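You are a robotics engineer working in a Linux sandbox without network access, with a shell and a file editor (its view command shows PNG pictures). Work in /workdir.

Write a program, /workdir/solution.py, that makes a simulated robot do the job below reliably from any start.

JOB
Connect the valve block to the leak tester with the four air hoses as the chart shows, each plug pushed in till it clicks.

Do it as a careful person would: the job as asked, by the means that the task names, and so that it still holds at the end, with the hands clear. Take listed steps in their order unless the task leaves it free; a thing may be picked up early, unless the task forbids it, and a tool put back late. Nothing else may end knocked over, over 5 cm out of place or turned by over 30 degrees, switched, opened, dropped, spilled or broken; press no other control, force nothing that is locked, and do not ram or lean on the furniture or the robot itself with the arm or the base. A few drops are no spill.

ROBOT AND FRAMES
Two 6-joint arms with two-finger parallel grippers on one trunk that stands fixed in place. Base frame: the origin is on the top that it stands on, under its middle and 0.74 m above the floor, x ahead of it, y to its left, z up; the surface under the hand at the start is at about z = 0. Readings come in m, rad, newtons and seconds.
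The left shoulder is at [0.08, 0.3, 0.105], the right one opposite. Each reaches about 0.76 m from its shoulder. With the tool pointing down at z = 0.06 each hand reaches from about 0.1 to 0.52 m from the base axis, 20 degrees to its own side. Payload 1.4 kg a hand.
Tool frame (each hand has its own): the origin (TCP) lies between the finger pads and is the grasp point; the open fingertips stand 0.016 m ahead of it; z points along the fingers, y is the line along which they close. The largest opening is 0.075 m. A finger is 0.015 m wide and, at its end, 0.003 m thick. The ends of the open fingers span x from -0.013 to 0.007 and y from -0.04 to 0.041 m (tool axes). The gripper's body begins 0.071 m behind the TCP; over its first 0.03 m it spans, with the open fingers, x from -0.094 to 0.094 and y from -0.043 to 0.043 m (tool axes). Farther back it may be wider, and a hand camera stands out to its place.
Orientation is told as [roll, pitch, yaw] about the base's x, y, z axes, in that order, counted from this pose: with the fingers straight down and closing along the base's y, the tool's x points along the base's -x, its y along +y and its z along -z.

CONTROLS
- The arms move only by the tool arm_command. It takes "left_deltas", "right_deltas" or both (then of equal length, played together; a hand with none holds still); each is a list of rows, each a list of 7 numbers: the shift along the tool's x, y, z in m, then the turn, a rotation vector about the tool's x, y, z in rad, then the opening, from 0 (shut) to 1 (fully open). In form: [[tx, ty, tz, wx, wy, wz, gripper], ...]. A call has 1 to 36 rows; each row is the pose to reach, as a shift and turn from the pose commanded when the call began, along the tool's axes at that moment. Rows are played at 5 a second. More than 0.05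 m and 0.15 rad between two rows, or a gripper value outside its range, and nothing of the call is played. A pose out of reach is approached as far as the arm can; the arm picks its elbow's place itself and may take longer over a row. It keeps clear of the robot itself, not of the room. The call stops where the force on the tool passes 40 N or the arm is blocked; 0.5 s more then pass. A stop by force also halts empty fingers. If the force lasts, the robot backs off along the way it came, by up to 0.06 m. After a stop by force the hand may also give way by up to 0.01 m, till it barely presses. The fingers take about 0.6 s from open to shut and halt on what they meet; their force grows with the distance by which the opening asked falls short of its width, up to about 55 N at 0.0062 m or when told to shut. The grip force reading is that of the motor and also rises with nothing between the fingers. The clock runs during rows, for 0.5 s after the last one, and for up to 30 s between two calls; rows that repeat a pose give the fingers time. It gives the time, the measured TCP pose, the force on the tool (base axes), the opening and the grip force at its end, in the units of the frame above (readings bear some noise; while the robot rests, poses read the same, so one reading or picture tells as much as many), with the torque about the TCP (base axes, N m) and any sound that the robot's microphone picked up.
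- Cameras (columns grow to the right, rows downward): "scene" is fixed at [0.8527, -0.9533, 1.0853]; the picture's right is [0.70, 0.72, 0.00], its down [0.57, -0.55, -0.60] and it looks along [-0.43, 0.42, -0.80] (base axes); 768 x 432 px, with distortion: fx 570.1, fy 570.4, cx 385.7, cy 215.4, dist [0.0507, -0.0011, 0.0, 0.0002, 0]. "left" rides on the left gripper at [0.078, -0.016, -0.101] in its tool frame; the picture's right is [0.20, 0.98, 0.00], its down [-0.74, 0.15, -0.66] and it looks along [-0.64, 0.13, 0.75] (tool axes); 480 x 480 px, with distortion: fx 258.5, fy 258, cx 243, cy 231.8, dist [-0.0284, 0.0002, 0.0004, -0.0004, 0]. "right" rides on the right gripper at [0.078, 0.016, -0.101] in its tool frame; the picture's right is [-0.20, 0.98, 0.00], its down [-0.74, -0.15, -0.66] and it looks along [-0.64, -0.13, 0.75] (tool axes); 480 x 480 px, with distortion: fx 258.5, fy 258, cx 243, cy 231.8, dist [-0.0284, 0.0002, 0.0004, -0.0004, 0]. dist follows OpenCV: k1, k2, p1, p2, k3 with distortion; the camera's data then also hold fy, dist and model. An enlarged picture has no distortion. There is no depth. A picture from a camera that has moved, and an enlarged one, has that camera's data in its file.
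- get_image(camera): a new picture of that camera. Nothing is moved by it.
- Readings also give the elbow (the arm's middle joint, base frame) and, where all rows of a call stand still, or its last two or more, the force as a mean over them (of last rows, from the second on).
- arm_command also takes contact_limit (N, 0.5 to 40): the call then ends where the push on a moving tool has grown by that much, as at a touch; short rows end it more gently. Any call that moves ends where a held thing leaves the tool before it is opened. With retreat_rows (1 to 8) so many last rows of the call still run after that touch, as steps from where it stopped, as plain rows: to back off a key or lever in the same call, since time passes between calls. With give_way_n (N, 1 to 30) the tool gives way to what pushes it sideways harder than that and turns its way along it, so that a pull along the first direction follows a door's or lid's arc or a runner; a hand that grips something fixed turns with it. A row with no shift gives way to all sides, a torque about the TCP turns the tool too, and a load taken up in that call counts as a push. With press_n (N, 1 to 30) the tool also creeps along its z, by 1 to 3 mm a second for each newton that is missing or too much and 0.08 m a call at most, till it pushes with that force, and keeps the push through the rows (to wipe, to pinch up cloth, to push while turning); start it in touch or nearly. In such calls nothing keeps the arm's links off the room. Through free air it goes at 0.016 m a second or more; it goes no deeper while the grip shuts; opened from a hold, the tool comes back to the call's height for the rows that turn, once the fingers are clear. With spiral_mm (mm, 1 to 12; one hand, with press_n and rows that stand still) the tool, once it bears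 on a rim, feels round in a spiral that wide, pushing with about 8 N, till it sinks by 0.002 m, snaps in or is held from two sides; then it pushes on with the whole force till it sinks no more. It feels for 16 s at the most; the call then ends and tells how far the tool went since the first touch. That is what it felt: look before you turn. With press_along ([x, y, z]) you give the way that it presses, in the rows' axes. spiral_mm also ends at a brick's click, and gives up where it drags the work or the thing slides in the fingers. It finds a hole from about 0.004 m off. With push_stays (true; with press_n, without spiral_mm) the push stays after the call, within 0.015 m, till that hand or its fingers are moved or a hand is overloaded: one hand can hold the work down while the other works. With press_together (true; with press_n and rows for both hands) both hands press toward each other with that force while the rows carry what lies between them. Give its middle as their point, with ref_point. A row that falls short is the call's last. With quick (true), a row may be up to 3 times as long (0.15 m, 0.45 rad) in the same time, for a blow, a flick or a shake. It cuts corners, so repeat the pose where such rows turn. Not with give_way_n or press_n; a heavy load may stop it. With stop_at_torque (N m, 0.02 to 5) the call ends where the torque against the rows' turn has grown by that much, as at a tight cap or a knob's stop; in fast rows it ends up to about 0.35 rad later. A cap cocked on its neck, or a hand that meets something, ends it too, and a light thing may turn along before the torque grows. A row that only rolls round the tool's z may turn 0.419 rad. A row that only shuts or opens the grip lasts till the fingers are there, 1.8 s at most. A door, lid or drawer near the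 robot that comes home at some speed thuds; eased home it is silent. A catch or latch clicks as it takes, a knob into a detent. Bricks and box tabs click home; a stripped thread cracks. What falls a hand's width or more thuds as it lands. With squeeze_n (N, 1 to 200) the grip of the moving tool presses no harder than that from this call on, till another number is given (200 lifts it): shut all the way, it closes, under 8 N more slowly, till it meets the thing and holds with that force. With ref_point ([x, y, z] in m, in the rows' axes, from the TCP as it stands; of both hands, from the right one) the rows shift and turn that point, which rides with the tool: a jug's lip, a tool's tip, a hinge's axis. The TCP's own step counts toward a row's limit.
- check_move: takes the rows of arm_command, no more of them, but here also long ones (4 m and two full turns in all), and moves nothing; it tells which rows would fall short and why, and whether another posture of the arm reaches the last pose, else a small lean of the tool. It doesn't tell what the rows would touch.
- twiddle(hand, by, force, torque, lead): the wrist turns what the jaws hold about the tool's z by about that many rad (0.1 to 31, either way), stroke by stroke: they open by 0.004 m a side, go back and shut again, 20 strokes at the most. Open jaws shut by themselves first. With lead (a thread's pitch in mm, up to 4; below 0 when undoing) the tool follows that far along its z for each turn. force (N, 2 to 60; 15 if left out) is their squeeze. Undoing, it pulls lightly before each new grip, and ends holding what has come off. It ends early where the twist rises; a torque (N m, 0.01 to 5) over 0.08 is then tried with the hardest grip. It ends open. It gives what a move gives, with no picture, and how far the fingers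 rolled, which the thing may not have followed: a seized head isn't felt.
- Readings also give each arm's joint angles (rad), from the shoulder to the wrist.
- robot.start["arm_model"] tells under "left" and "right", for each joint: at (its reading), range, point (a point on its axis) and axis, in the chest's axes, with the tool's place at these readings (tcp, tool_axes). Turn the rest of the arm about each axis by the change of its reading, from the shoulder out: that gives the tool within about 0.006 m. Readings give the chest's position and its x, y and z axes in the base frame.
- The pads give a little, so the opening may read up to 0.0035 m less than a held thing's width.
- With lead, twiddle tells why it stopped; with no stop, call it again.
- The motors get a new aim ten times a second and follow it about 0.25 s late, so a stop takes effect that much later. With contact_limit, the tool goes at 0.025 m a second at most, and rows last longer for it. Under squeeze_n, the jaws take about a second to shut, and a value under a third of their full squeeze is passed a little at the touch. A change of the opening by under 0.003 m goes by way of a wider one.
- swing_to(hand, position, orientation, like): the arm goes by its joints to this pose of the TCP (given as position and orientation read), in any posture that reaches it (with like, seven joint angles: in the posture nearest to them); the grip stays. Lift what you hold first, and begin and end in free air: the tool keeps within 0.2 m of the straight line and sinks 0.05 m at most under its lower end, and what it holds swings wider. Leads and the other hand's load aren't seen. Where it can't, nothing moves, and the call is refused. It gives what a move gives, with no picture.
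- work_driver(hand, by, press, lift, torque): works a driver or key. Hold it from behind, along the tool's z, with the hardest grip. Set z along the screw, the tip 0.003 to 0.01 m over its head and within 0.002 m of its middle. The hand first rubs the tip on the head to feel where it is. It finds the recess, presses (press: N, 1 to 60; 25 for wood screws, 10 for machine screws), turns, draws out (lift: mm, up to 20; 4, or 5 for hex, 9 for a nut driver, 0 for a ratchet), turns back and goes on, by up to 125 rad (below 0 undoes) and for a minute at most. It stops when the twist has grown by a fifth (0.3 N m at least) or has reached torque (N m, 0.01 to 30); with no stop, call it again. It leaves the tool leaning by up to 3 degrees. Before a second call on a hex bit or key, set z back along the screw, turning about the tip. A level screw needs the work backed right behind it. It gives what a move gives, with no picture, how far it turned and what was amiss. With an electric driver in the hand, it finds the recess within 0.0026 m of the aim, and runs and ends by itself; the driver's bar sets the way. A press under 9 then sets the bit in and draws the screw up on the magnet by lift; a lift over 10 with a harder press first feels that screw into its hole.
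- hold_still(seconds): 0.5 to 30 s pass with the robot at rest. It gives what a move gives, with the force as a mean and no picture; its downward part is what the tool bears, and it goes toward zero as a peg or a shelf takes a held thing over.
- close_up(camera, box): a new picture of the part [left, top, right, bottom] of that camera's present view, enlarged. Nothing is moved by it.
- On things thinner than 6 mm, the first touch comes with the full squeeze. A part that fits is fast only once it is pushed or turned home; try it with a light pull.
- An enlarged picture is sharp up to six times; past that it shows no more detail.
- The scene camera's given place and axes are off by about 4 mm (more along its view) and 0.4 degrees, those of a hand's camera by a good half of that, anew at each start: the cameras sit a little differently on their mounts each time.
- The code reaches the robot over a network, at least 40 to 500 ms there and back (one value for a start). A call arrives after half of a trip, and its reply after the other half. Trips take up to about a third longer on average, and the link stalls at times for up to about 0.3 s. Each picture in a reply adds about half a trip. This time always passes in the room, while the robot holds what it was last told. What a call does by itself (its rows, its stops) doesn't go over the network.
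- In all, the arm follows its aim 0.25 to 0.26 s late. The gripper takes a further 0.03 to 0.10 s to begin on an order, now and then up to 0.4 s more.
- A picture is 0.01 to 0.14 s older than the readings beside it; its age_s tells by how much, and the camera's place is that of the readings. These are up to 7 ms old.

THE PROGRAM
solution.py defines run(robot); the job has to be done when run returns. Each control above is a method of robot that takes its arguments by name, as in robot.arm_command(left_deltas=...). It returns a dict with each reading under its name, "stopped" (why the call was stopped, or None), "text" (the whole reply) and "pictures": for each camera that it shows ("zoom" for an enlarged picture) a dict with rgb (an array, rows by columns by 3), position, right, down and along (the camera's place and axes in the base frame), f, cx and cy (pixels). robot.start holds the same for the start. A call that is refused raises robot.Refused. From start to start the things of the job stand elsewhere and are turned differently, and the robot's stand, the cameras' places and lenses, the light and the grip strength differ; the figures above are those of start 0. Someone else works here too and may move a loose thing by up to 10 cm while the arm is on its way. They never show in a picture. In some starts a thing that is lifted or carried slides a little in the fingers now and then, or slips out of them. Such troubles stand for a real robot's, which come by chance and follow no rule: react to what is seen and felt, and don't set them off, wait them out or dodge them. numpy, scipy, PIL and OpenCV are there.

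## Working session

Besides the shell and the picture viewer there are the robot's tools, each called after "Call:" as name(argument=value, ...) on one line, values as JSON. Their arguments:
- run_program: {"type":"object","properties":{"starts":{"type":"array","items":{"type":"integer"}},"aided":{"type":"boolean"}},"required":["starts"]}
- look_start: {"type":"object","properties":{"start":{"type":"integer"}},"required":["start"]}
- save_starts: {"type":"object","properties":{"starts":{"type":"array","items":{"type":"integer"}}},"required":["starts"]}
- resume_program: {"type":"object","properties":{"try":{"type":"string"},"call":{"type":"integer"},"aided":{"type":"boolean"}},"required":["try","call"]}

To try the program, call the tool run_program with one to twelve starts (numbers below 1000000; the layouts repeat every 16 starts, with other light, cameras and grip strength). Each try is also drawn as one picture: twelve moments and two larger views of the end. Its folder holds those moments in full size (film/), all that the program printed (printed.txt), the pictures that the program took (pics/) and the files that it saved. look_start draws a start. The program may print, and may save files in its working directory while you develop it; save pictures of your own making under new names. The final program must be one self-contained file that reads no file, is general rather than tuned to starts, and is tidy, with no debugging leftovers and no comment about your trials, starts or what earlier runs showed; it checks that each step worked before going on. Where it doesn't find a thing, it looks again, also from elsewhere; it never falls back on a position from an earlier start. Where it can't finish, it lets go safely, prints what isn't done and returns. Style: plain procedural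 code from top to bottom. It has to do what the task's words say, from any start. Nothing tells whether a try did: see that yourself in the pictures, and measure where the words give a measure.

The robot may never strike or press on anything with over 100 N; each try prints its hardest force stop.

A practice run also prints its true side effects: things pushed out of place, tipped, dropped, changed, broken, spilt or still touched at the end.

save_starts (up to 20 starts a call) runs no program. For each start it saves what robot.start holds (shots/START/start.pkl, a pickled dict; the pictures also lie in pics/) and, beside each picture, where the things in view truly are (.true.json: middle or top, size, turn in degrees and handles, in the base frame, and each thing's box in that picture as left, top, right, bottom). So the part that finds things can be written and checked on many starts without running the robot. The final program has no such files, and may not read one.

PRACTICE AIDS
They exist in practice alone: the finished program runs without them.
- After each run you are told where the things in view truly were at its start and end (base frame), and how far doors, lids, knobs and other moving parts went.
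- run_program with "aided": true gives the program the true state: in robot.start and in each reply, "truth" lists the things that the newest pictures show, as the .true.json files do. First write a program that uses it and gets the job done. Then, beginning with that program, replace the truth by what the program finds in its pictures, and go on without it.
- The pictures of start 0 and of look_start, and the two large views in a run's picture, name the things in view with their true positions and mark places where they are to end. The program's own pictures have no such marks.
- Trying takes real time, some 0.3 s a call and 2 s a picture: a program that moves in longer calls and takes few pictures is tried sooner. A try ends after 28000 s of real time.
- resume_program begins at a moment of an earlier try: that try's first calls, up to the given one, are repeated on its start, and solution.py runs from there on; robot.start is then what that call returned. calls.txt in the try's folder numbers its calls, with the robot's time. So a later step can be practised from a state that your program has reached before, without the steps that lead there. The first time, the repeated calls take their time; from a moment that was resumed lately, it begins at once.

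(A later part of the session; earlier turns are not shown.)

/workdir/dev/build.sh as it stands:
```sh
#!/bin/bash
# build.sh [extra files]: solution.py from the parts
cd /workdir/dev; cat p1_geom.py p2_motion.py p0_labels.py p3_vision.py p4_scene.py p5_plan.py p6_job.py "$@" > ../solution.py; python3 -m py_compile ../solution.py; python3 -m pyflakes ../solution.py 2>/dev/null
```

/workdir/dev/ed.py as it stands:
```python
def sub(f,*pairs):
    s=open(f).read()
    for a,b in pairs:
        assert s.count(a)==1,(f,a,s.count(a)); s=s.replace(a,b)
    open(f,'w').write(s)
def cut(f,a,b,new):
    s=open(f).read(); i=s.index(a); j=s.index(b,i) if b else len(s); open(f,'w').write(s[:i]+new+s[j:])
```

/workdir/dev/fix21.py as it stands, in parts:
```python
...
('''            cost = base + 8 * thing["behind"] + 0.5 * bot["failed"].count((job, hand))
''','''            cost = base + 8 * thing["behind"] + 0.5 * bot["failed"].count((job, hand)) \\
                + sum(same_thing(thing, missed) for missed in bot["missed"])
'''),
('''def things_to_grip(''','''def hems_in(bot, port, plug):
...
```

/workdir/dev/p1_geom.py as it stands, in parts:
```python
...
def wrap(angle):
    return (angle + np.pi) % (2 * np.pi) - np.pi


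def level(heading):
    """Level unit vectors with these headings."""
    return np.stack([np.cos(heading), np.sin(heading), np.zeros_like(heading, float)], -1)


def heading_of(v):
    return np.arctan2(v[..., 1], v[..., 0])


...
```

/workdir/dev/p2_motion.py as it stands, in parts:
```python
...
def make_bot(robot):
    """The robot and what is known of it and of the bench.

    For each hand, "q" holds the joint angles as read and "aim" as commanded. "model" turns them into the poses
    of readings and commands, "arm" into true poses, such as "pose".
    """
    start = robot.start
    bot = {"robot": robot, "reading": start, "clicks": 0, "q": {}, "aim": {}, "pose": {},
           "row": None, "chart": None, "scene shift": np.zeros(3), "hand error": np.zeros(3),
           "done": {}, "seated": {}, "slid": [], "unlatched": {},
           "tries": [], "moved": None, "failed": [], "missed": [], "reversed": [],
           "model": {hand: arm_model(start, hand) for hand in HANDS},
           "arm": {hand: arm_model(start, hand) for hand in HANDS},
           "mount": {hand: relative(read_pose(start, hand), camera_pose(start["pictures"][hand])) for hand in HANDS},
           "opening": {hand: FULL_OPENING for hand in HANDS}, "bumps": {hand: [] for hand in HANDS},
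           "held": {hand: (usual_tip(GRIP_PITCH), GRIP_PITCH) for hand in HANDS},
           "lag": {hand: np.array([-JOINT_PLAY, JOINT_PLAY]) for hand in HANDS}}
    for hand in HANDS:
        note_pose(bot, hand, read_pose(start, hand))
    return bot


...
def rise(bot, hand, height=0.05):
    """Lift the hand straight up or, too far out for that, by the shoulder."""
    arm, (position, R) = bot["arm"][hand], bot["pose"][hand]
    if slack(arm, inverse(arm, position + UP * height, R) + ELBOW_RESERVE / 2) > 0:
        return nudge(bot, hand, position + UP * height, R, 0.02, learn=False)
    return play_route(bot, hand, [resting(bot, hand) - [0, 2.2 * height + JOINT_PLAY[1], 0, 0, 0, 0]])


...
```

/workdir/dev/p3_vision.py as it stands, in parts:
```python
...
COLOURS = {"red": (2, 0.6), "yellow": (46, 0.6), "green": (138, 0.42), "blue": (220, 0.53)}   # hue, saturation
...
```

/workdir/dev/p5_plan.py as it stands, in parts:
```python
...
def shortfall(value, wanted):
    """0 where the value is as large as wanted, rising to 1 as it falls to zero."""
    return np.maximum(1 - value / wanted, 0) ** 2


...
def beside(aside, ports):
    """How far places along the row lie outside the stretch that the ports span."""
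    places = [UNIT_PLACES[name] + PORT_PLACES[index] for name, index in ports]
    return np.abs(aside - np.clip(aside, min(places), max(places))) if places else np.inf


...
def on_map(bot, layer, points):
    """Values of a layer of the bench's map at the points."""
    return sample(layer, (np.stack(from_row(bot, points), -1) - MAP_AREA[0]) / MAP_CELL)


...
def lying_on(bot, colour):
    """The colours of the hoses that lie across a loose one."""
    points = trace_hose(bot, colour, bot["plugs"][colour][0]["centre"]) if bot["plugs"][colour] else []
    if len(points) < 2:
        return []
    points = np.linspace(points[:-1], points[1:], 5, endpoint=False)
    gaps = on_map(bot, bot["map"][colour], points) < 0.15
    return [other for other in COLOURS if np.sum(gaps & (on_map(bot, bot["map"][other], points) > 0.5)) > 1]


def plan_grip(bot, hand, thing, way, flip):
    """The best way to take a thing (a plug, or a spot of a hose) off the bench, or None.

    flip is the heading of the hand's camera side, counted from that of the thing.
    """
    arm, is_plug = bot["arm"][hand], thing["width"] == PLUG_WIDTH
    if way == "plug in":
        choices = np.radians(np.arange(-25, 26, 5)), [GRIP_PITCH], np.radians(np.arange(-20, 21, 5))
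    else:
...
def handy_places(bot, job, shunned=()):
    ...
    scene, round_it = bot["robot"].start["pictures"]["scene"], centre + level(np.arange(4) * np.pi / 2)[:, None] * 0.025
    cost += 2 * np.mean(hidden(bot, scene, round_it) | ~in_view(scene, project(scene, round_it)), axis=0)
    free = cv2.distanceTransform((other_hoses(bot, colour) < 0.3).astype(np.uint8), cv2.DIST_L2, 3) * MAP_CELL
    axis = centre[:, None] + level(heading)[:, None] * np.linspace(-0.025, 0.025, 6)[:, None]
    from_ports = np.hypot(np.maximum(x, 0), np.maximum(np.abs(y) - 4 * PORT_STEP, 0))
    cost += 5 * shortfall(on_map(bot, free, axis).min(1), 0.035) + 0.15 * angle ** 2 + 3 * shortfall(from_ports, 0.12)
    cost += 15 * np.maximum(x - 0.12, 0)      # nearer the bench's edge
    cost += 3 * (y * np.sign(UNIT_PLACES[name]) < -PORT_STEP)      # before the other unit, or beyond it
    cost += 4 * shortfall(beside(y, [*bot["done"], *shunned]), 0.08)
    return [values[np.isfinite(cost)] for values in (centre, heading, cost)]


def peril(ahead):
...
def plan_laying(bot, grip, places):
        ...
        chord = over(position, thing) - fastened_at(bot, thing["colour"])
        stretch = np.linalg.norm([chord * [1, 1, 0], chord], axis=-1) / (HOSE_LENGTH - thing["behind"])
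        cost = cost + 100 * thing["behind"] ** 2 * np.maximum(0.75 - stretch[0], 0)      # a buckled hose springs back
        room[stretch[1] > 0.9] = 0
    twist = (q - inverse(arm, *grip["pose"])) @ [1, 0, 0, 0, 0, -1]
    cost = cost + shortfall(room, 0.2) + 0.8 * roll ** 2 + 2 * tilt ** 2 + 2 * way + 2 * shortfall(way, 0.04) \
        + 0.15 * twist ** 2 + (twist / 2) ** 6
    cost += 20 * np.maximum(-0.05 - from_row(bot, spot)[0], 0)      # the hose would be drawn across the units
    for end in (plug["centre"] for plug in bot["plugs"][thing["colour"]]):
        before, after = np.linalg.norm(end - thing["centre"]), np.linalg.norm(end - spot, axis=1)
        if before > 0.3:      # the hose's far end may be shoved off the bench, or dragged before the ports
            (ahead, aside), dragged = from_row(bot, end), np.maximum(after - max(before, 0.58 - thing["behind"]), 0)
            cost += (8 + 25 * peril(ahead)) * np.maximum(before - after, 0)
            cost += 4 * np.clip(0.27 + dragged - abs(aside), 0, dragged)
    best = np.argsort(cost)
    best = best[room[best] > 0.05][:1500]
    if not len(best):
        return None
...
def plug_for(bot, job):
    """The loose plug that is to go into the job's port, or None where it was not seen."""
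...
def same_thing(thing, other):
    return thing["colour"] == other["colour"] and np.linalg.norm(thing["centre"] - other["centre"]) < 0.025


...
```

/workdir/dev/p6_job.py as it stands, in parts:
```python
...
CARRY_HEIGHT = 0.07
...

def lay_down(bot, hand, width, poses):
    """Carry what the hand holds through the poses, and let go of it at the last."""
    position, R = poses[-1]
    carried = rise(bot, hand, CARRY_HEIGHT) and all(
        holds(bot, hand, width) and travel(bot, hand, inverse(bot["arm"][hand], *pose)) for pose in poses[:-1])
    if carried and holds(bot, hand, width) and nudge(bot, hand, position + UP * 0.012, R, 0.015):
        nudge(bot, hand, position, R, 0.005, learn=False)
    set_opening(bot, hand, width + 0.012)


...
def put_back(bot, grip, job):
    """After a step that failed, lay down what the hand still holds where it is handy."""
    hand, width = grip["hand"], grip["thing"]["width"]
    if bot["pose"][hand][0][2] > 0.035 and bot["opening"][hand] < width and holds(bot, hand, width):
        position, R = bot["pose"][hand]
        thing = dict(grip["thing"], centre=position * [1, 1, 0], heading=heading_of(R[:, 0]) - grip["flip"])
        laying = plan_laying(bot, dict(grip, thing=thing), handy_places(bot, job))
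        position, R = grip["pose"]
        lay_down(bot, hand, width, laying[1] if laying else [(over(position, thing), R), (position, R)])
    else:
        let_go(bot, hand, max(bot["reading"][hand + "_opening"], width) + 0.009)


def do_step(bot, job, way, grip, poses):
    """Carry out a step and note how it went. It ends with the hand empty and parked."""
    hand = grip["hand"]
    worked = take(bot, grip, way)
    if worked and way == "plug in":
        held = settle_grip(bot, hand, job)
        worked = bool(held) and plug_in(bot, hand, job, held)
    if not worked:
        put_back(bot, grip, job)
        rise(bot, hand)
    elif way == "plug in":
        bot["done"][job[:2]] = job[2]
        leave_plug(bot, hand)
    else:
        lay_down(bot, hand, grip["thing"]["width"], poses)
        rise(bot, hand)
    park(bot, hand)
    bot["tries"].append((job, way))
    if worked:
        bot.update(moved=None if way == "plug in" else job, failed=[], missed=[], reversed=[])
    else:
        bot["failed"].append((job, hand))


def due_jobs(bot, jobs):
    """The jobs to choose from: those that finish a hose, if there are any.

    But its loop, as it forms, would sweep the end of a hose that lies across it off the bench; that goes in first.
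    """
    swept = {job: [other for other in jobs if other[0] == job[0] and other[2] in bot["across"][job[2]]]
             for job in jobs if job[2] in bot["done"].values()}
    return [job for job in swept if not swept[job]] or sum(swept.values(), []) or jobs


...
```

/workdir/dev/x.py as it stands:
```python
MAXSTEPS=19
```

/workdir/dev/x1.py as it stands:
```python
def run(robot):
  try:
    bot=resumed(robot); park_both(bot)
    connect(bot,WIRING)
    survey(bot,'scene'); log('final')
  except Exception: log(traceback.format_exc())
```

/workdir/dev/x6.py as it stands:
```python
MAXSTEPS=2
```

```bash
cd /workdir/dev; cat > fix25.py <<'P'
from ed import *
sub('p5_plan.py',
('''    """The colours of the hoses that lie across a loose one."""
''','''    """For each colour of hose that lies across a loose one, the points at which it does."""
'''),
('''    if len(points) < 2:
        return []
''','''    if len(points) < 2:
        return {}
'''),
('''    return [other for other in COLOURS if np.sum(gaps & (on_map(bot, bot["map"][other], points) > 0.5)) > 1]
''','''    crossings = {other: points[gaps & (on_map(bot, bot["map"][other], points) > 0.5)] for other in COLOURS}
    return {other: places for other, places in crossings.items() if len(places) > 1}


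def pins_end(bot, job, other):
    """Whether the other hose is the upper one where it crosses the job's hose nearest to the plug."""
    plug, colour = plug_for(bot, job), job[2]
    if not plug or other not in bot["across"][colour]:
        return False
    above, below = (np.linalg.norm(places - plug["centre"], axis=-1).min()
                    for places in (bot["across"][colour][other], bot["across"][other].get(colour, np.inf)))
    return above < below
'''),
('''    for end in (plug["centre"] for plug in bot["plugs"][thing["colour"]]):
''','''    for was, pointed in bot["laid"].get(thing["colour"], []):      # laying it so has not been enough
        cost += 3 * shortfall(np.linalg.norm(position - was, axis=1) + 0.1 * np.abs(wrap(heading - pointed)), 0.15)
    for end in (plug["centre"] for plug in bot["plugs"][thing["colour"]]):
'''))
sub('p2_motion.py',('''"tries": [], "moved": None, "failed": []''','''"tries": [], "moved": None, "laid": {}, "failed": []'''))
sub('p6_job.py',
('''other[0] == job[0] and other[2] in bot["across"][job[2]]]''','''other[0] == job[0] and pins_end(bot, job, other[2])]'''),
('''def lay_down(bot, hand, width, poses):
    """Carry what the hand holds through the poses, and let go of it at the last."""
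    position, R = poses[-1]
    carried = rise(bot, hand, CARRY_HEIGHT) and all(
''','''def lay_down(bot, hand, thing, poses):
    """Carry the gripped thing through the poses, and let go of it at the last.

    A hose that runs under connected ones is lifted higher, which draws its end out instead of doubling it back.
    """
    (position, R), width = poses[-1], thing["width"]
    beneath = any(other in bot["done"].values() for other in bot["across"][thing["colour"]])
    carried = rise(bot, hand, CARRY_HEIGHT + beneath * min(0.7 * thing["behind"], 0.09)) and all(
'''),
('''        lay_down(bot, hand, width, laying[1]''','''        lay_down(bot, hand, thing, laying[1]'''),
('''        bot["done"][job[:2]] = job[2]
        leave_plug''','''        bot["done"][job[:2]] = job[2]
        bot["laid"].pop(job[2], None)
        leave_plug'''),
('''        lay_down(bot, hand, grip["thing"]["width"], poses)
''','''        lay_down(bot, hand, grip["thing"], poses)
        position, R = poses[-1]
        bot["laid"].setdefault(job[2], []).append((position, heading_of(R[:, 0]) - grip["flip"]))
'''))
P
python3 fix25.py; echo MAXSTEPS=3 > x6.py
python3 mkres.py 043_start198 376; ./build.sh dbg.py res.py x1.py x6.py
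```

```text
165_s {('valve', 1): 'red', ('tester', 0): 'red', ('valve', 0): 'blue', ('tester', 2): 'blue', ('tester', 3): 'yellow', ('valve', 2): 'yellow', ('valve', 3): 'green'}
```

Call:
resume_program(try="043_start198", call=376, aided=true)

```text
start 198: the program ran to its end; ended at 619 s after 74 calls; force stops 0; side effects: none; picture: runs/046_start198/film.png
truly, at the start (base frame, m): blue air hose middle [0.461, -0.236, 0.004]; blue hose plug middle [0.441, -0.546, 0.008], turned -180.0 degrees; blue hose plug middle [0.482, 0.073, 0.008], turned -177.0 degrees; red air hose middle [0.566, -0.395, 0.004]; red hose plug middle [0.555, -0.705, 0.008], turned 179.0 degrees; red hose plug middle [0.58, -0.086, 0.008], turned 180.0 degrees; yellow air hose middle [0.383, -0.409, 0.008]; yellow hose plug middle [0.414, -0.717, 0.008], turned -172.0 degrees; yellow hose plug middle [0.374, -0.098, 0.008], turned 1.0 degrees; green air hose middle [0.395, -0.388, 0.004]; green hose plug middle [0.335, -0.691, 0.008], turned 175.0 degrees; green hose plug middle [0.434, -0.08, 0.008], turned -169.0 degrees
truly, at the end (base frame, m): blue air hose middle [0.461, -0.317, 0.023]; blue hose plug middle [0.325, -0.484, 0.045], turned -91.0 degrees; blue hose plug middle [0.325, -0.162, 0.045], turned 91.0 degrees; red air hose middle [0.466, -0.294, 0.032]; red hose plug middle [0.325, -0.438, 0.045], turned -90.0 degrees; red hose plug middle [0.325, -0.254, 0.045], turned -89.0 degrees; yellow air hose middle [0.473, -0.238, 0.025]; yellow hose plug middle [0.325, -0.392, 0.045], turned 90.0 degrees; yellow hose plug middle [0.325, -0.116, 0.045], turned 91.0 degrees; green air hose middle [0.43, -0.221, 0.034]; green hose plug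 middle [0.325, -0.346, 0.045], turned -90.0 degrees; green hose plug middle [0.334, -0.004, 0.015], turned 41.0 degrees; hose chart middle [0.041, -0.696, 0.133], turned 96.0 degrees
```

```bash
cd /workdir/dev; ./st.sh 046_start198; ./step.sh 046_start198 1 2 | cut -c1-150 | tail -16; python3 top.py 046_start198
```

```text
== 046_start198
 1 t2 g hose r c0.19 (425,-218,89) b12 [270 -10 0]>365,-12,320,-10,-18 g OK t=538 =21
 2 t2 g plug l c0.00 (314,-24,210) b00 [210 0 0]>276,38,160,0,0 g OK t=569 =41
 3 t2 g plug l c0.00 (320,3,202) b00 [202 0 0]>295,51,120,0,0 g OK t=616 =69
  grip_on_bench True 0.0047 dz [1.8,-0.4,-1.6] F [-0.2,0.6,9.0]
 take True
    #15 t=523.7 (5s) arm_c r n=4 [433.1,-216.0,139.7] F [1.6,0.3,-0.7] op 0.0052
    #16 t=526.5 (9s) arm_c r n=8 [365.9,-25.6,108.5] F [-1.9,-2.8,-2.3] op 0.0052
    travel True
    #17 t=528.5 (5s) arm_c r n=6 [366.5,-17.7,41.9] F [-0.5,-1.8,1.7] op 0.0052
      nudge miss [1.7,-5.7,-1.6] [-1.3,0.3,-0.6] dq [5,67,181,-246,-17,-29] trail [14,19,13,-29,-29,-14] q [0.78,0.32,1.8,0.71,1.36,-1.62]
    #18 t=530.2 (3s) arm_c r n=4 [366.4,-12.1,34.4] F [0.8,-1.0,1.6] op 0.0052
      nudge miss [1.7,-0.1,2.9] [-0.4,-0.6,-0.1] dq [9,6,29,-57,-1,2] trail [12,21,22,-38,-42,-15] q [0.79,0.33,1.83,0.65,1.36,-1.61]
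    #19 t=531.5 (3s) arm_c r n=1 [366.3,-10.3,33.4] F [0.7,-1.6,1.3] op 0.0182
 lay_down None
    #20 t=533.1 (4s) arm_c r n=4 [363.1,-11.0,80.8] F [0.8,-0.9,-1.2] op 0.0182
      nudge miss [-3.2,-0.7,-2.6] [-0.0,0.6,0.3] dq [0,-51,-129,189,-8,-2] trail [12,-22,-26,18,-24,-12] q [0.79,0.28,1.71,0.82,1.34,-1.62]
    #21 t=538.1 (7s) arm_c r n=19 [225.8,-305.0,199.7] F [1.2,0.4,1.7] op 0.0182
    travel True
do_step True t=538 real=585 call=21
```

View /workdir/view/a.png

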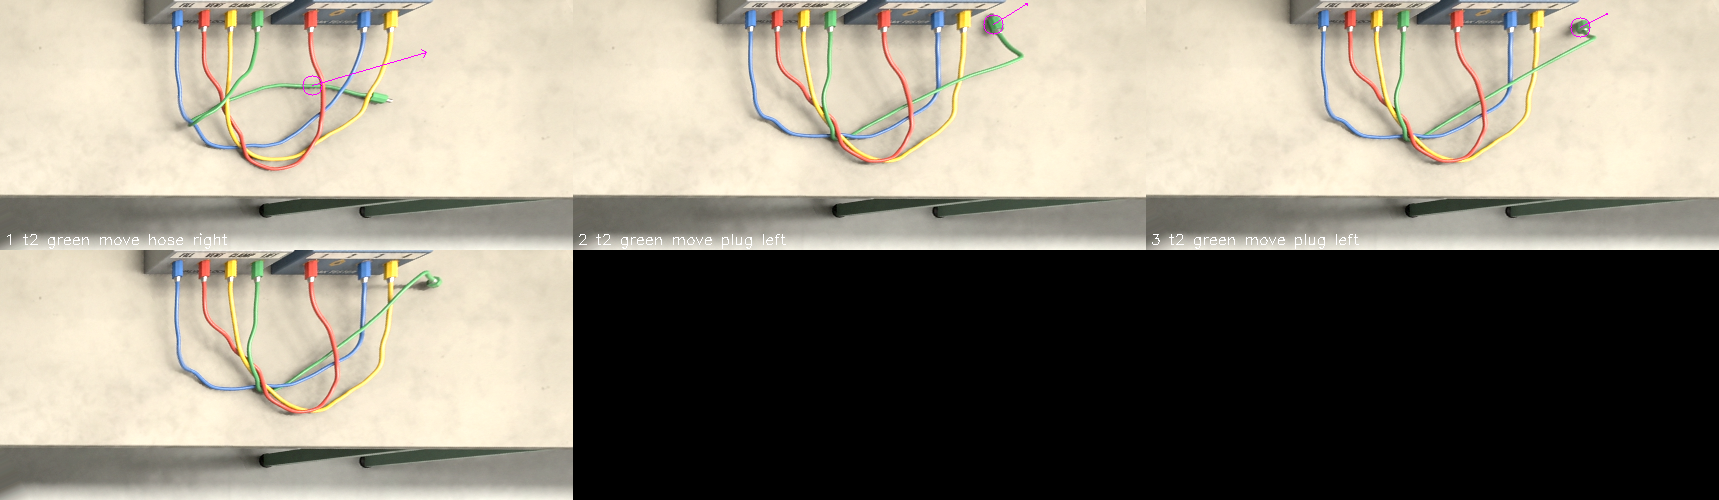

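```bash
cd /workdir/dev; cat > fix26.py <<'P'
from ed import *
sub('p5_plan.py',
('''    for was, pointed in bot["laid"].get(thing["colour"], []):      # laying it so has not been enough
        cost += 3 * shortfall(np.linalg.norm(position - was, axis=1) + 0.1 * np.abs(wrap(heading - pointed)), 0.15)
''',''),
('''    cost += 4 * shortfall(beside(y, [*bot["done"], *shunned]), 0.08)
''','''    cost += 4 * shortfall(beside(y, [*bot["done"], *shunned]), 0.08)
    for place, pointed in bot["laid"].get(job, [])[1:]:      # where laying it has not been enough
        cost += 3 * shortfall(np.linalg.norm((centre - place)[:, :2], axis=1) + np.abs(wrap(heading - pointed)) / 25, 0.2)
'''))
sub('p6_job.py',
('''        bot["laid"].pop(job[2], None)
''',''),
('''        position, R = poses[-1]
        bot["laid"].setdefault(job[2], []).append((position, heading_of(R[:, 0]) - grip["flip"]))
''','''        heading = heading_of(poses[-1][1][:, 0]) - grip["flip"]
        bot["laid"].setdefault(job, []).append((poses[-1][0] + level(heading) * grip["thing"]["behind"], heading))
'''))
P
python3 fix26.py; echo MAXSTEPS=9 > x6.py; ./build.sh dbg.py res.py x1.py x6.py
```

```text
(no output)
```

Call:
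resume_program(try="043_start198", call=376, aided=true)

```text
start 198: the program ran to its end; ended at 829 s after 247 calls; force stops 0; side effects: none; picture: runs/047_start198/film.png
truly, at the start (base frame, m): blue air hose middle [0.461, -0.236, 0.004]; blue hose plug middle [0.441, -0.546, 0.008], turned -180.0 degrees; blue hose plug middle [0.482, 0.073, 0.008], turned -177.0 degrees; red air hose middle [0.566, -0.395, 0.004]; red hose plug middle [0.555, -0.705, 0.008], turned 179.0 degrees; red hose plug middle [0.58, -0.086, 0.008], turned 180.0 degrees; yellow air hose middle [0.383, -0.409, 0.008]; yellow hose plug middle [0.414, -0.717, 0.008], turned -172.0 degrees; yellow hose plug middle [0.374, -0.098, 0.008], turned 1.0 degrees; green air hose middle [0.395, -0.388, 0.004]; green hose plug middle [0.335, -0.691, 0.008], turned 175.0 degrees; green hose plug middle [0.434, -0.08, 0.008], turned -169.0 degrees
truly, at the end (base frame, m): blue air hose middle [0.465, -0.319, 0.02]; blue hose plug middle [0.325, -0.484, 0.045], turned -92.0 degrees; blue hose plug middle [0.325, -0.162, 0.045], turned 88.0 degrees; red air hose middle [0.471, -0.299, 0.029]; red hose plug middle [0.325, -0.438, 0.045], turned -89.0 degrees; red hose plug middle [0.325, -0.254, 0.045], turned -89.0 degrees; yellow air hose middle [0.474, -0.25, 0.026]; yellow hose plug middle [0.325, -0.392, 0.045], turned 90.0 degrees; yellow hose plug middle [0.325, -0.116, 0.045], turned 91.0 degrees; green air hose middle [0.462, -0.258, 0.029]; green hose plug middle [0.325, -0.346, 0.045], turned -91.0 degrees; green hose plug middle [0.325, -0.208, 0.045], turned 91.0 degrees; hose chart middle [0.041, -0.696, 0.133], turned 96.0 degrees
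```

```bash
cd /workdir/dev; ./st.sh 047_start198; python3 top.py 047_start198
```

```text
== 047_start198
 1 t2 g hose r c0.20 (425,-218,89) b12 [270 -10 0]>365,-12,320,-10,-18 g OK t=537 =20
 2 t2 g plug l c0.00 (313,-21,212) b00 [212 0 0]>276,38,160,0,0 g OK t=570 =42
 3 t2 g in r c1.09 (321,-6,137) b00 [132 3 5]>12 FAIL t=594 =58
 4 t2 g in r c0.99 (322,-3,137) b00 [132 3 5]>12 FAIL t=618 =74
 5 t2 g plug l c0.02 (321,-6,135) b00 [135 0 0]>276,97,140,0,0 g OK t=651 =97
 6 t2 g hose l c0.16 (424,10,26) b08 [36 0 0]>368,-59,100,-14,0 g OK t=691 =120
 7 t2 g in r c3.32 (359,-8,86) b00 [111 3 5]>12 g g P! P OK t=825 =242
```

View /workdir/view/a.png

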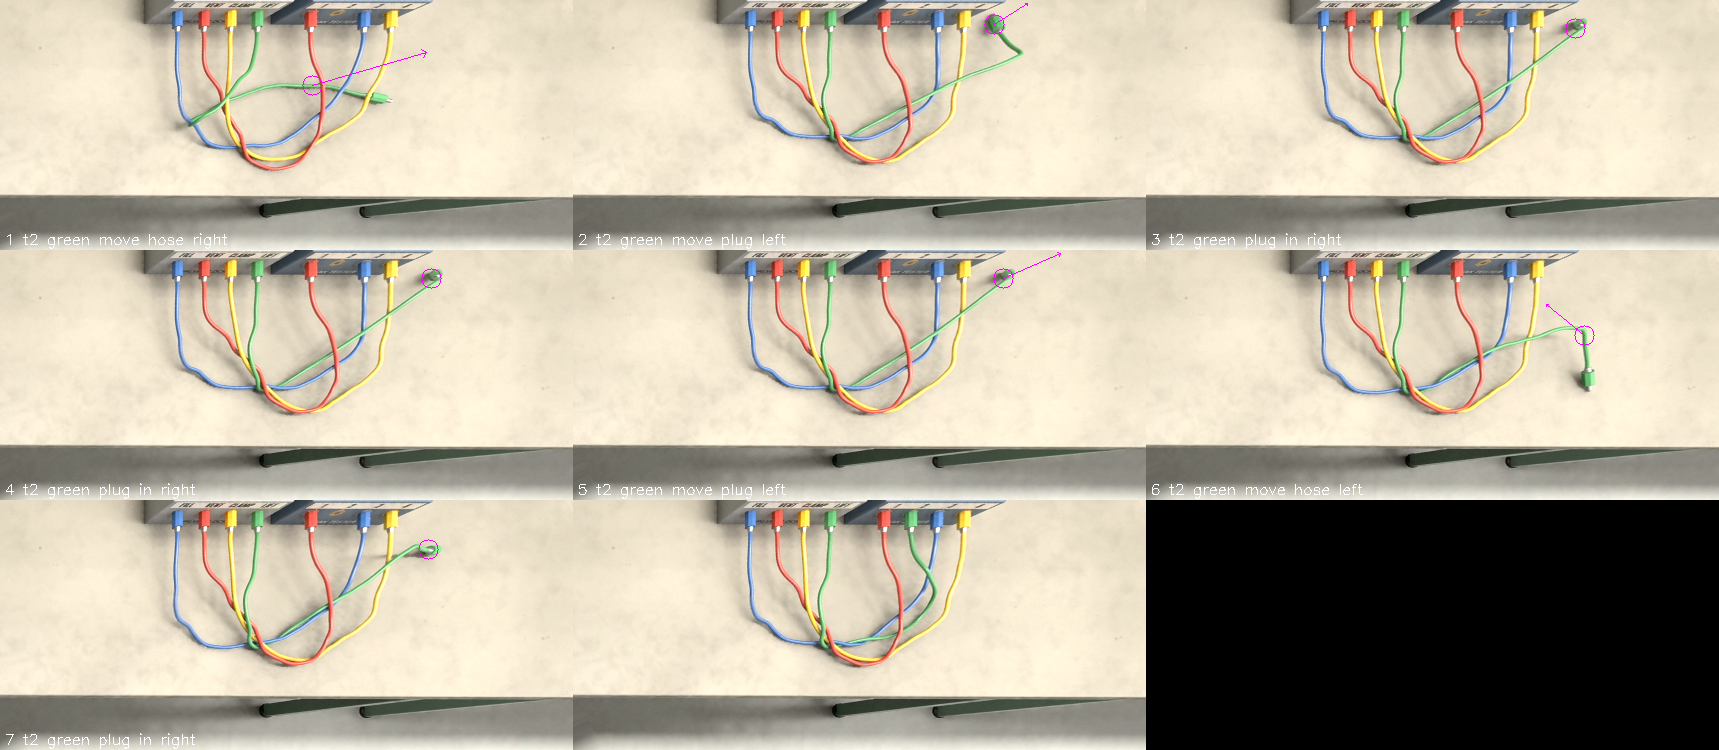

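```bash
cd /workdir/dev; cat > fix27.py <<'P'
from ed import *
cut('p5_plan.py','def pins_end(','def plan_grip(','''def first_crossing(bot, plug, lower, upper):
    """How far from the plug the hose of one colour first lies across that of another."""
    places = bot["across"][lower].get(upper)
    return np.linalg.norm(places - plug["centre"], axis=1).min() if plug and places is not None else np.inf


def pins_end(bot, job, other):
    """Whether the other hose is the upper one where it crosses the job's hose nearest to the plug."""
    plug = plug_for(bot, job)
    return first_crossing(bot, plug, job[2], other) < first_crossing(bot, plug, other, job[2])


def hoses_lifted(bot, job, thing):
    """How many connected hoses lie between a gripped spot and the plug. Dragged from under them, a hose kinks."""
    return sum(first_crossing(bot, plug_for(bot, job), job[2], other) < thing["behind"]
               for other in set(bot["done"].values()))


''')
sub('p5_plan.py',
('''            cost = base + 8 * thing["behind"] + 0.5 * bot["failed"].count((job, hand)) \\
                + sum(same_thing(thing, missed) for missed in bot["missed"])
''','''            cost = base + 8 * thing["behind"] + 1.2 * hoses_lifted(bot, job, thing) \\
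                + 0.5 * bot["failed"].count((job, hand)) + sum(same_thing(thing, missed) for missed in bot["missed"])
'''),
('''        cost += 3 * shortfall(np.linalg.norm((centre - place)[:, :2], axis=1) + np.abs(wrap(heading - pointed)) / 25, 0.2)
''','''        unlike = np.linalg.norm((centre - place)[:, :2], axis=1) + 0.04 * np.abs(wrap(heading - pointed))
        cost += 3 * shortfall(unlike, 0.2)
'''))
P
cat ed.py; python3 fix27.py; grep -n "def plan_grip" p5_plan.py; echo MAXSTEPS=4 > x6.py; ./build.sh dbg.py res.py x1.py x6.py
```

```text
def sub(f,*pairs):
    s=open(f).read()
    for a,b in pairs:
        assert s.count(a)==1,(f,a,s.count(a)); s=s.replace(a,b)
    open(f,'w').write(s)
def cut(f,a,b,new):
    s=open(f).read(); i=s.index(a); j=s.index(b,i) if b else len(s); open(f,'w').write(s[:i]+new+s[j:])
192:def plan_grip(bot, hand, thing, way, flip):
```

Call:
resume_program(try="043_start198", call=376, aided=true)

```text
start 198: the program ran to its end; ended at 622 s after 90 calls; force stops 0; side effects: none; picture: runs/048_start198/film.png
truly, at the start (base frame, m): blue air hose middle [0.461, -0.236, 0.004]; blue hose plug middle [0.441, -0.546, 0.008], turned -180.0 degrees; blue hose plug middle [0.482, 0.073, 0.008], turned -177.0 degrees; red air hose middle [0.566, -0.395, 0.004]; red hose plug middle [0.555, -0.705, 0.008], turned 179.0 degrees; red hose plug middle [0.58, -0.086, 0.008], turned 180.0 degrees; yellow air hose middle [0.383, -0.409, 0.008]; yellow hose plug middle [0.414, -0.717, 0.008], turned -172.0 degrees; yellow hose plug middle [0.374, -0.098, 0.008], turned 1.0 degrees; green air hose middle [0.395, -0.388, 0.004]; green hose plug middle [0.335, -0.691, 0.008], turned 175.0 degrees; green hose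 plug middle [0.434, -0.08, 0.008], turned -169.0 degrees
truly, at the end (base frame, m): blue air hose middle [0.468, -0.328, 0.021]; blue hose plug middle [0.325, -0.484, 0.045], turned -91.0 degrees; blue hose plug middle [0.325, -0.162, 0.045], turned 90.0 degrees; red air hose middle [0.476, -0.314, 0.027]; red hose plug middle [0.325, -0.438, 0.045], turned -90.0 degrees; red hose plug middle [0.325, -0.254, 0.045], turned -90.0 degrees; yellow air hose middle [0.471, -0.273, 0.026]; yellow hose plug middle [0.325, -0.392, 0.045], turned 90.0 degrees; yellow hose plug middle [0.325, -0.116, 0.045], turned 90.0 degrees; green air hose middle [0.479, -0.302, 0.03]; green hose plug middle [0.325, -0.346, 0.045], turned -91.0 degrees; green hose plug middle [0.325, -0.208, 0.045], turned 90.0 degrees
```

```bash
cd /workdir/dev; ./st.sh 048_start198; tail -5 ../runs/048_start198/log.txt | cut -c1-200
```

```text
== 048_start198
 1 t2 g hose r c1.64 (437,-142,78) b04 [248 -25 5]>316,15,300,-25,0 nosight FAIL t=522 =13
 2 t2 g in r c1.94 (479,-418,302) b00 [287 3 10]>12 nosight FAIL t=537 =23
 3 t2 g plug l c6.16 (446,-104,77) b00 [77 -35 5]>271,56,140,-35,0 g OK t=566 =42
 4 t2 g in r c0.83 (307,-6,129) b00 [129 3 0]>12 g P OK t=618 =85
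    #88 pic 041_s 
    #89 pic 042_sz 
    #90 pic 043_sz 
survey scene
final
```

```bash
cd /workdir/dev; mkdir -p old/c19; cp p?_*.py dbg.py old/c19/; echo MAXSTEPS=22 > x.py; ./build.sh dbg.py x.py
```

```text
(no output)
```

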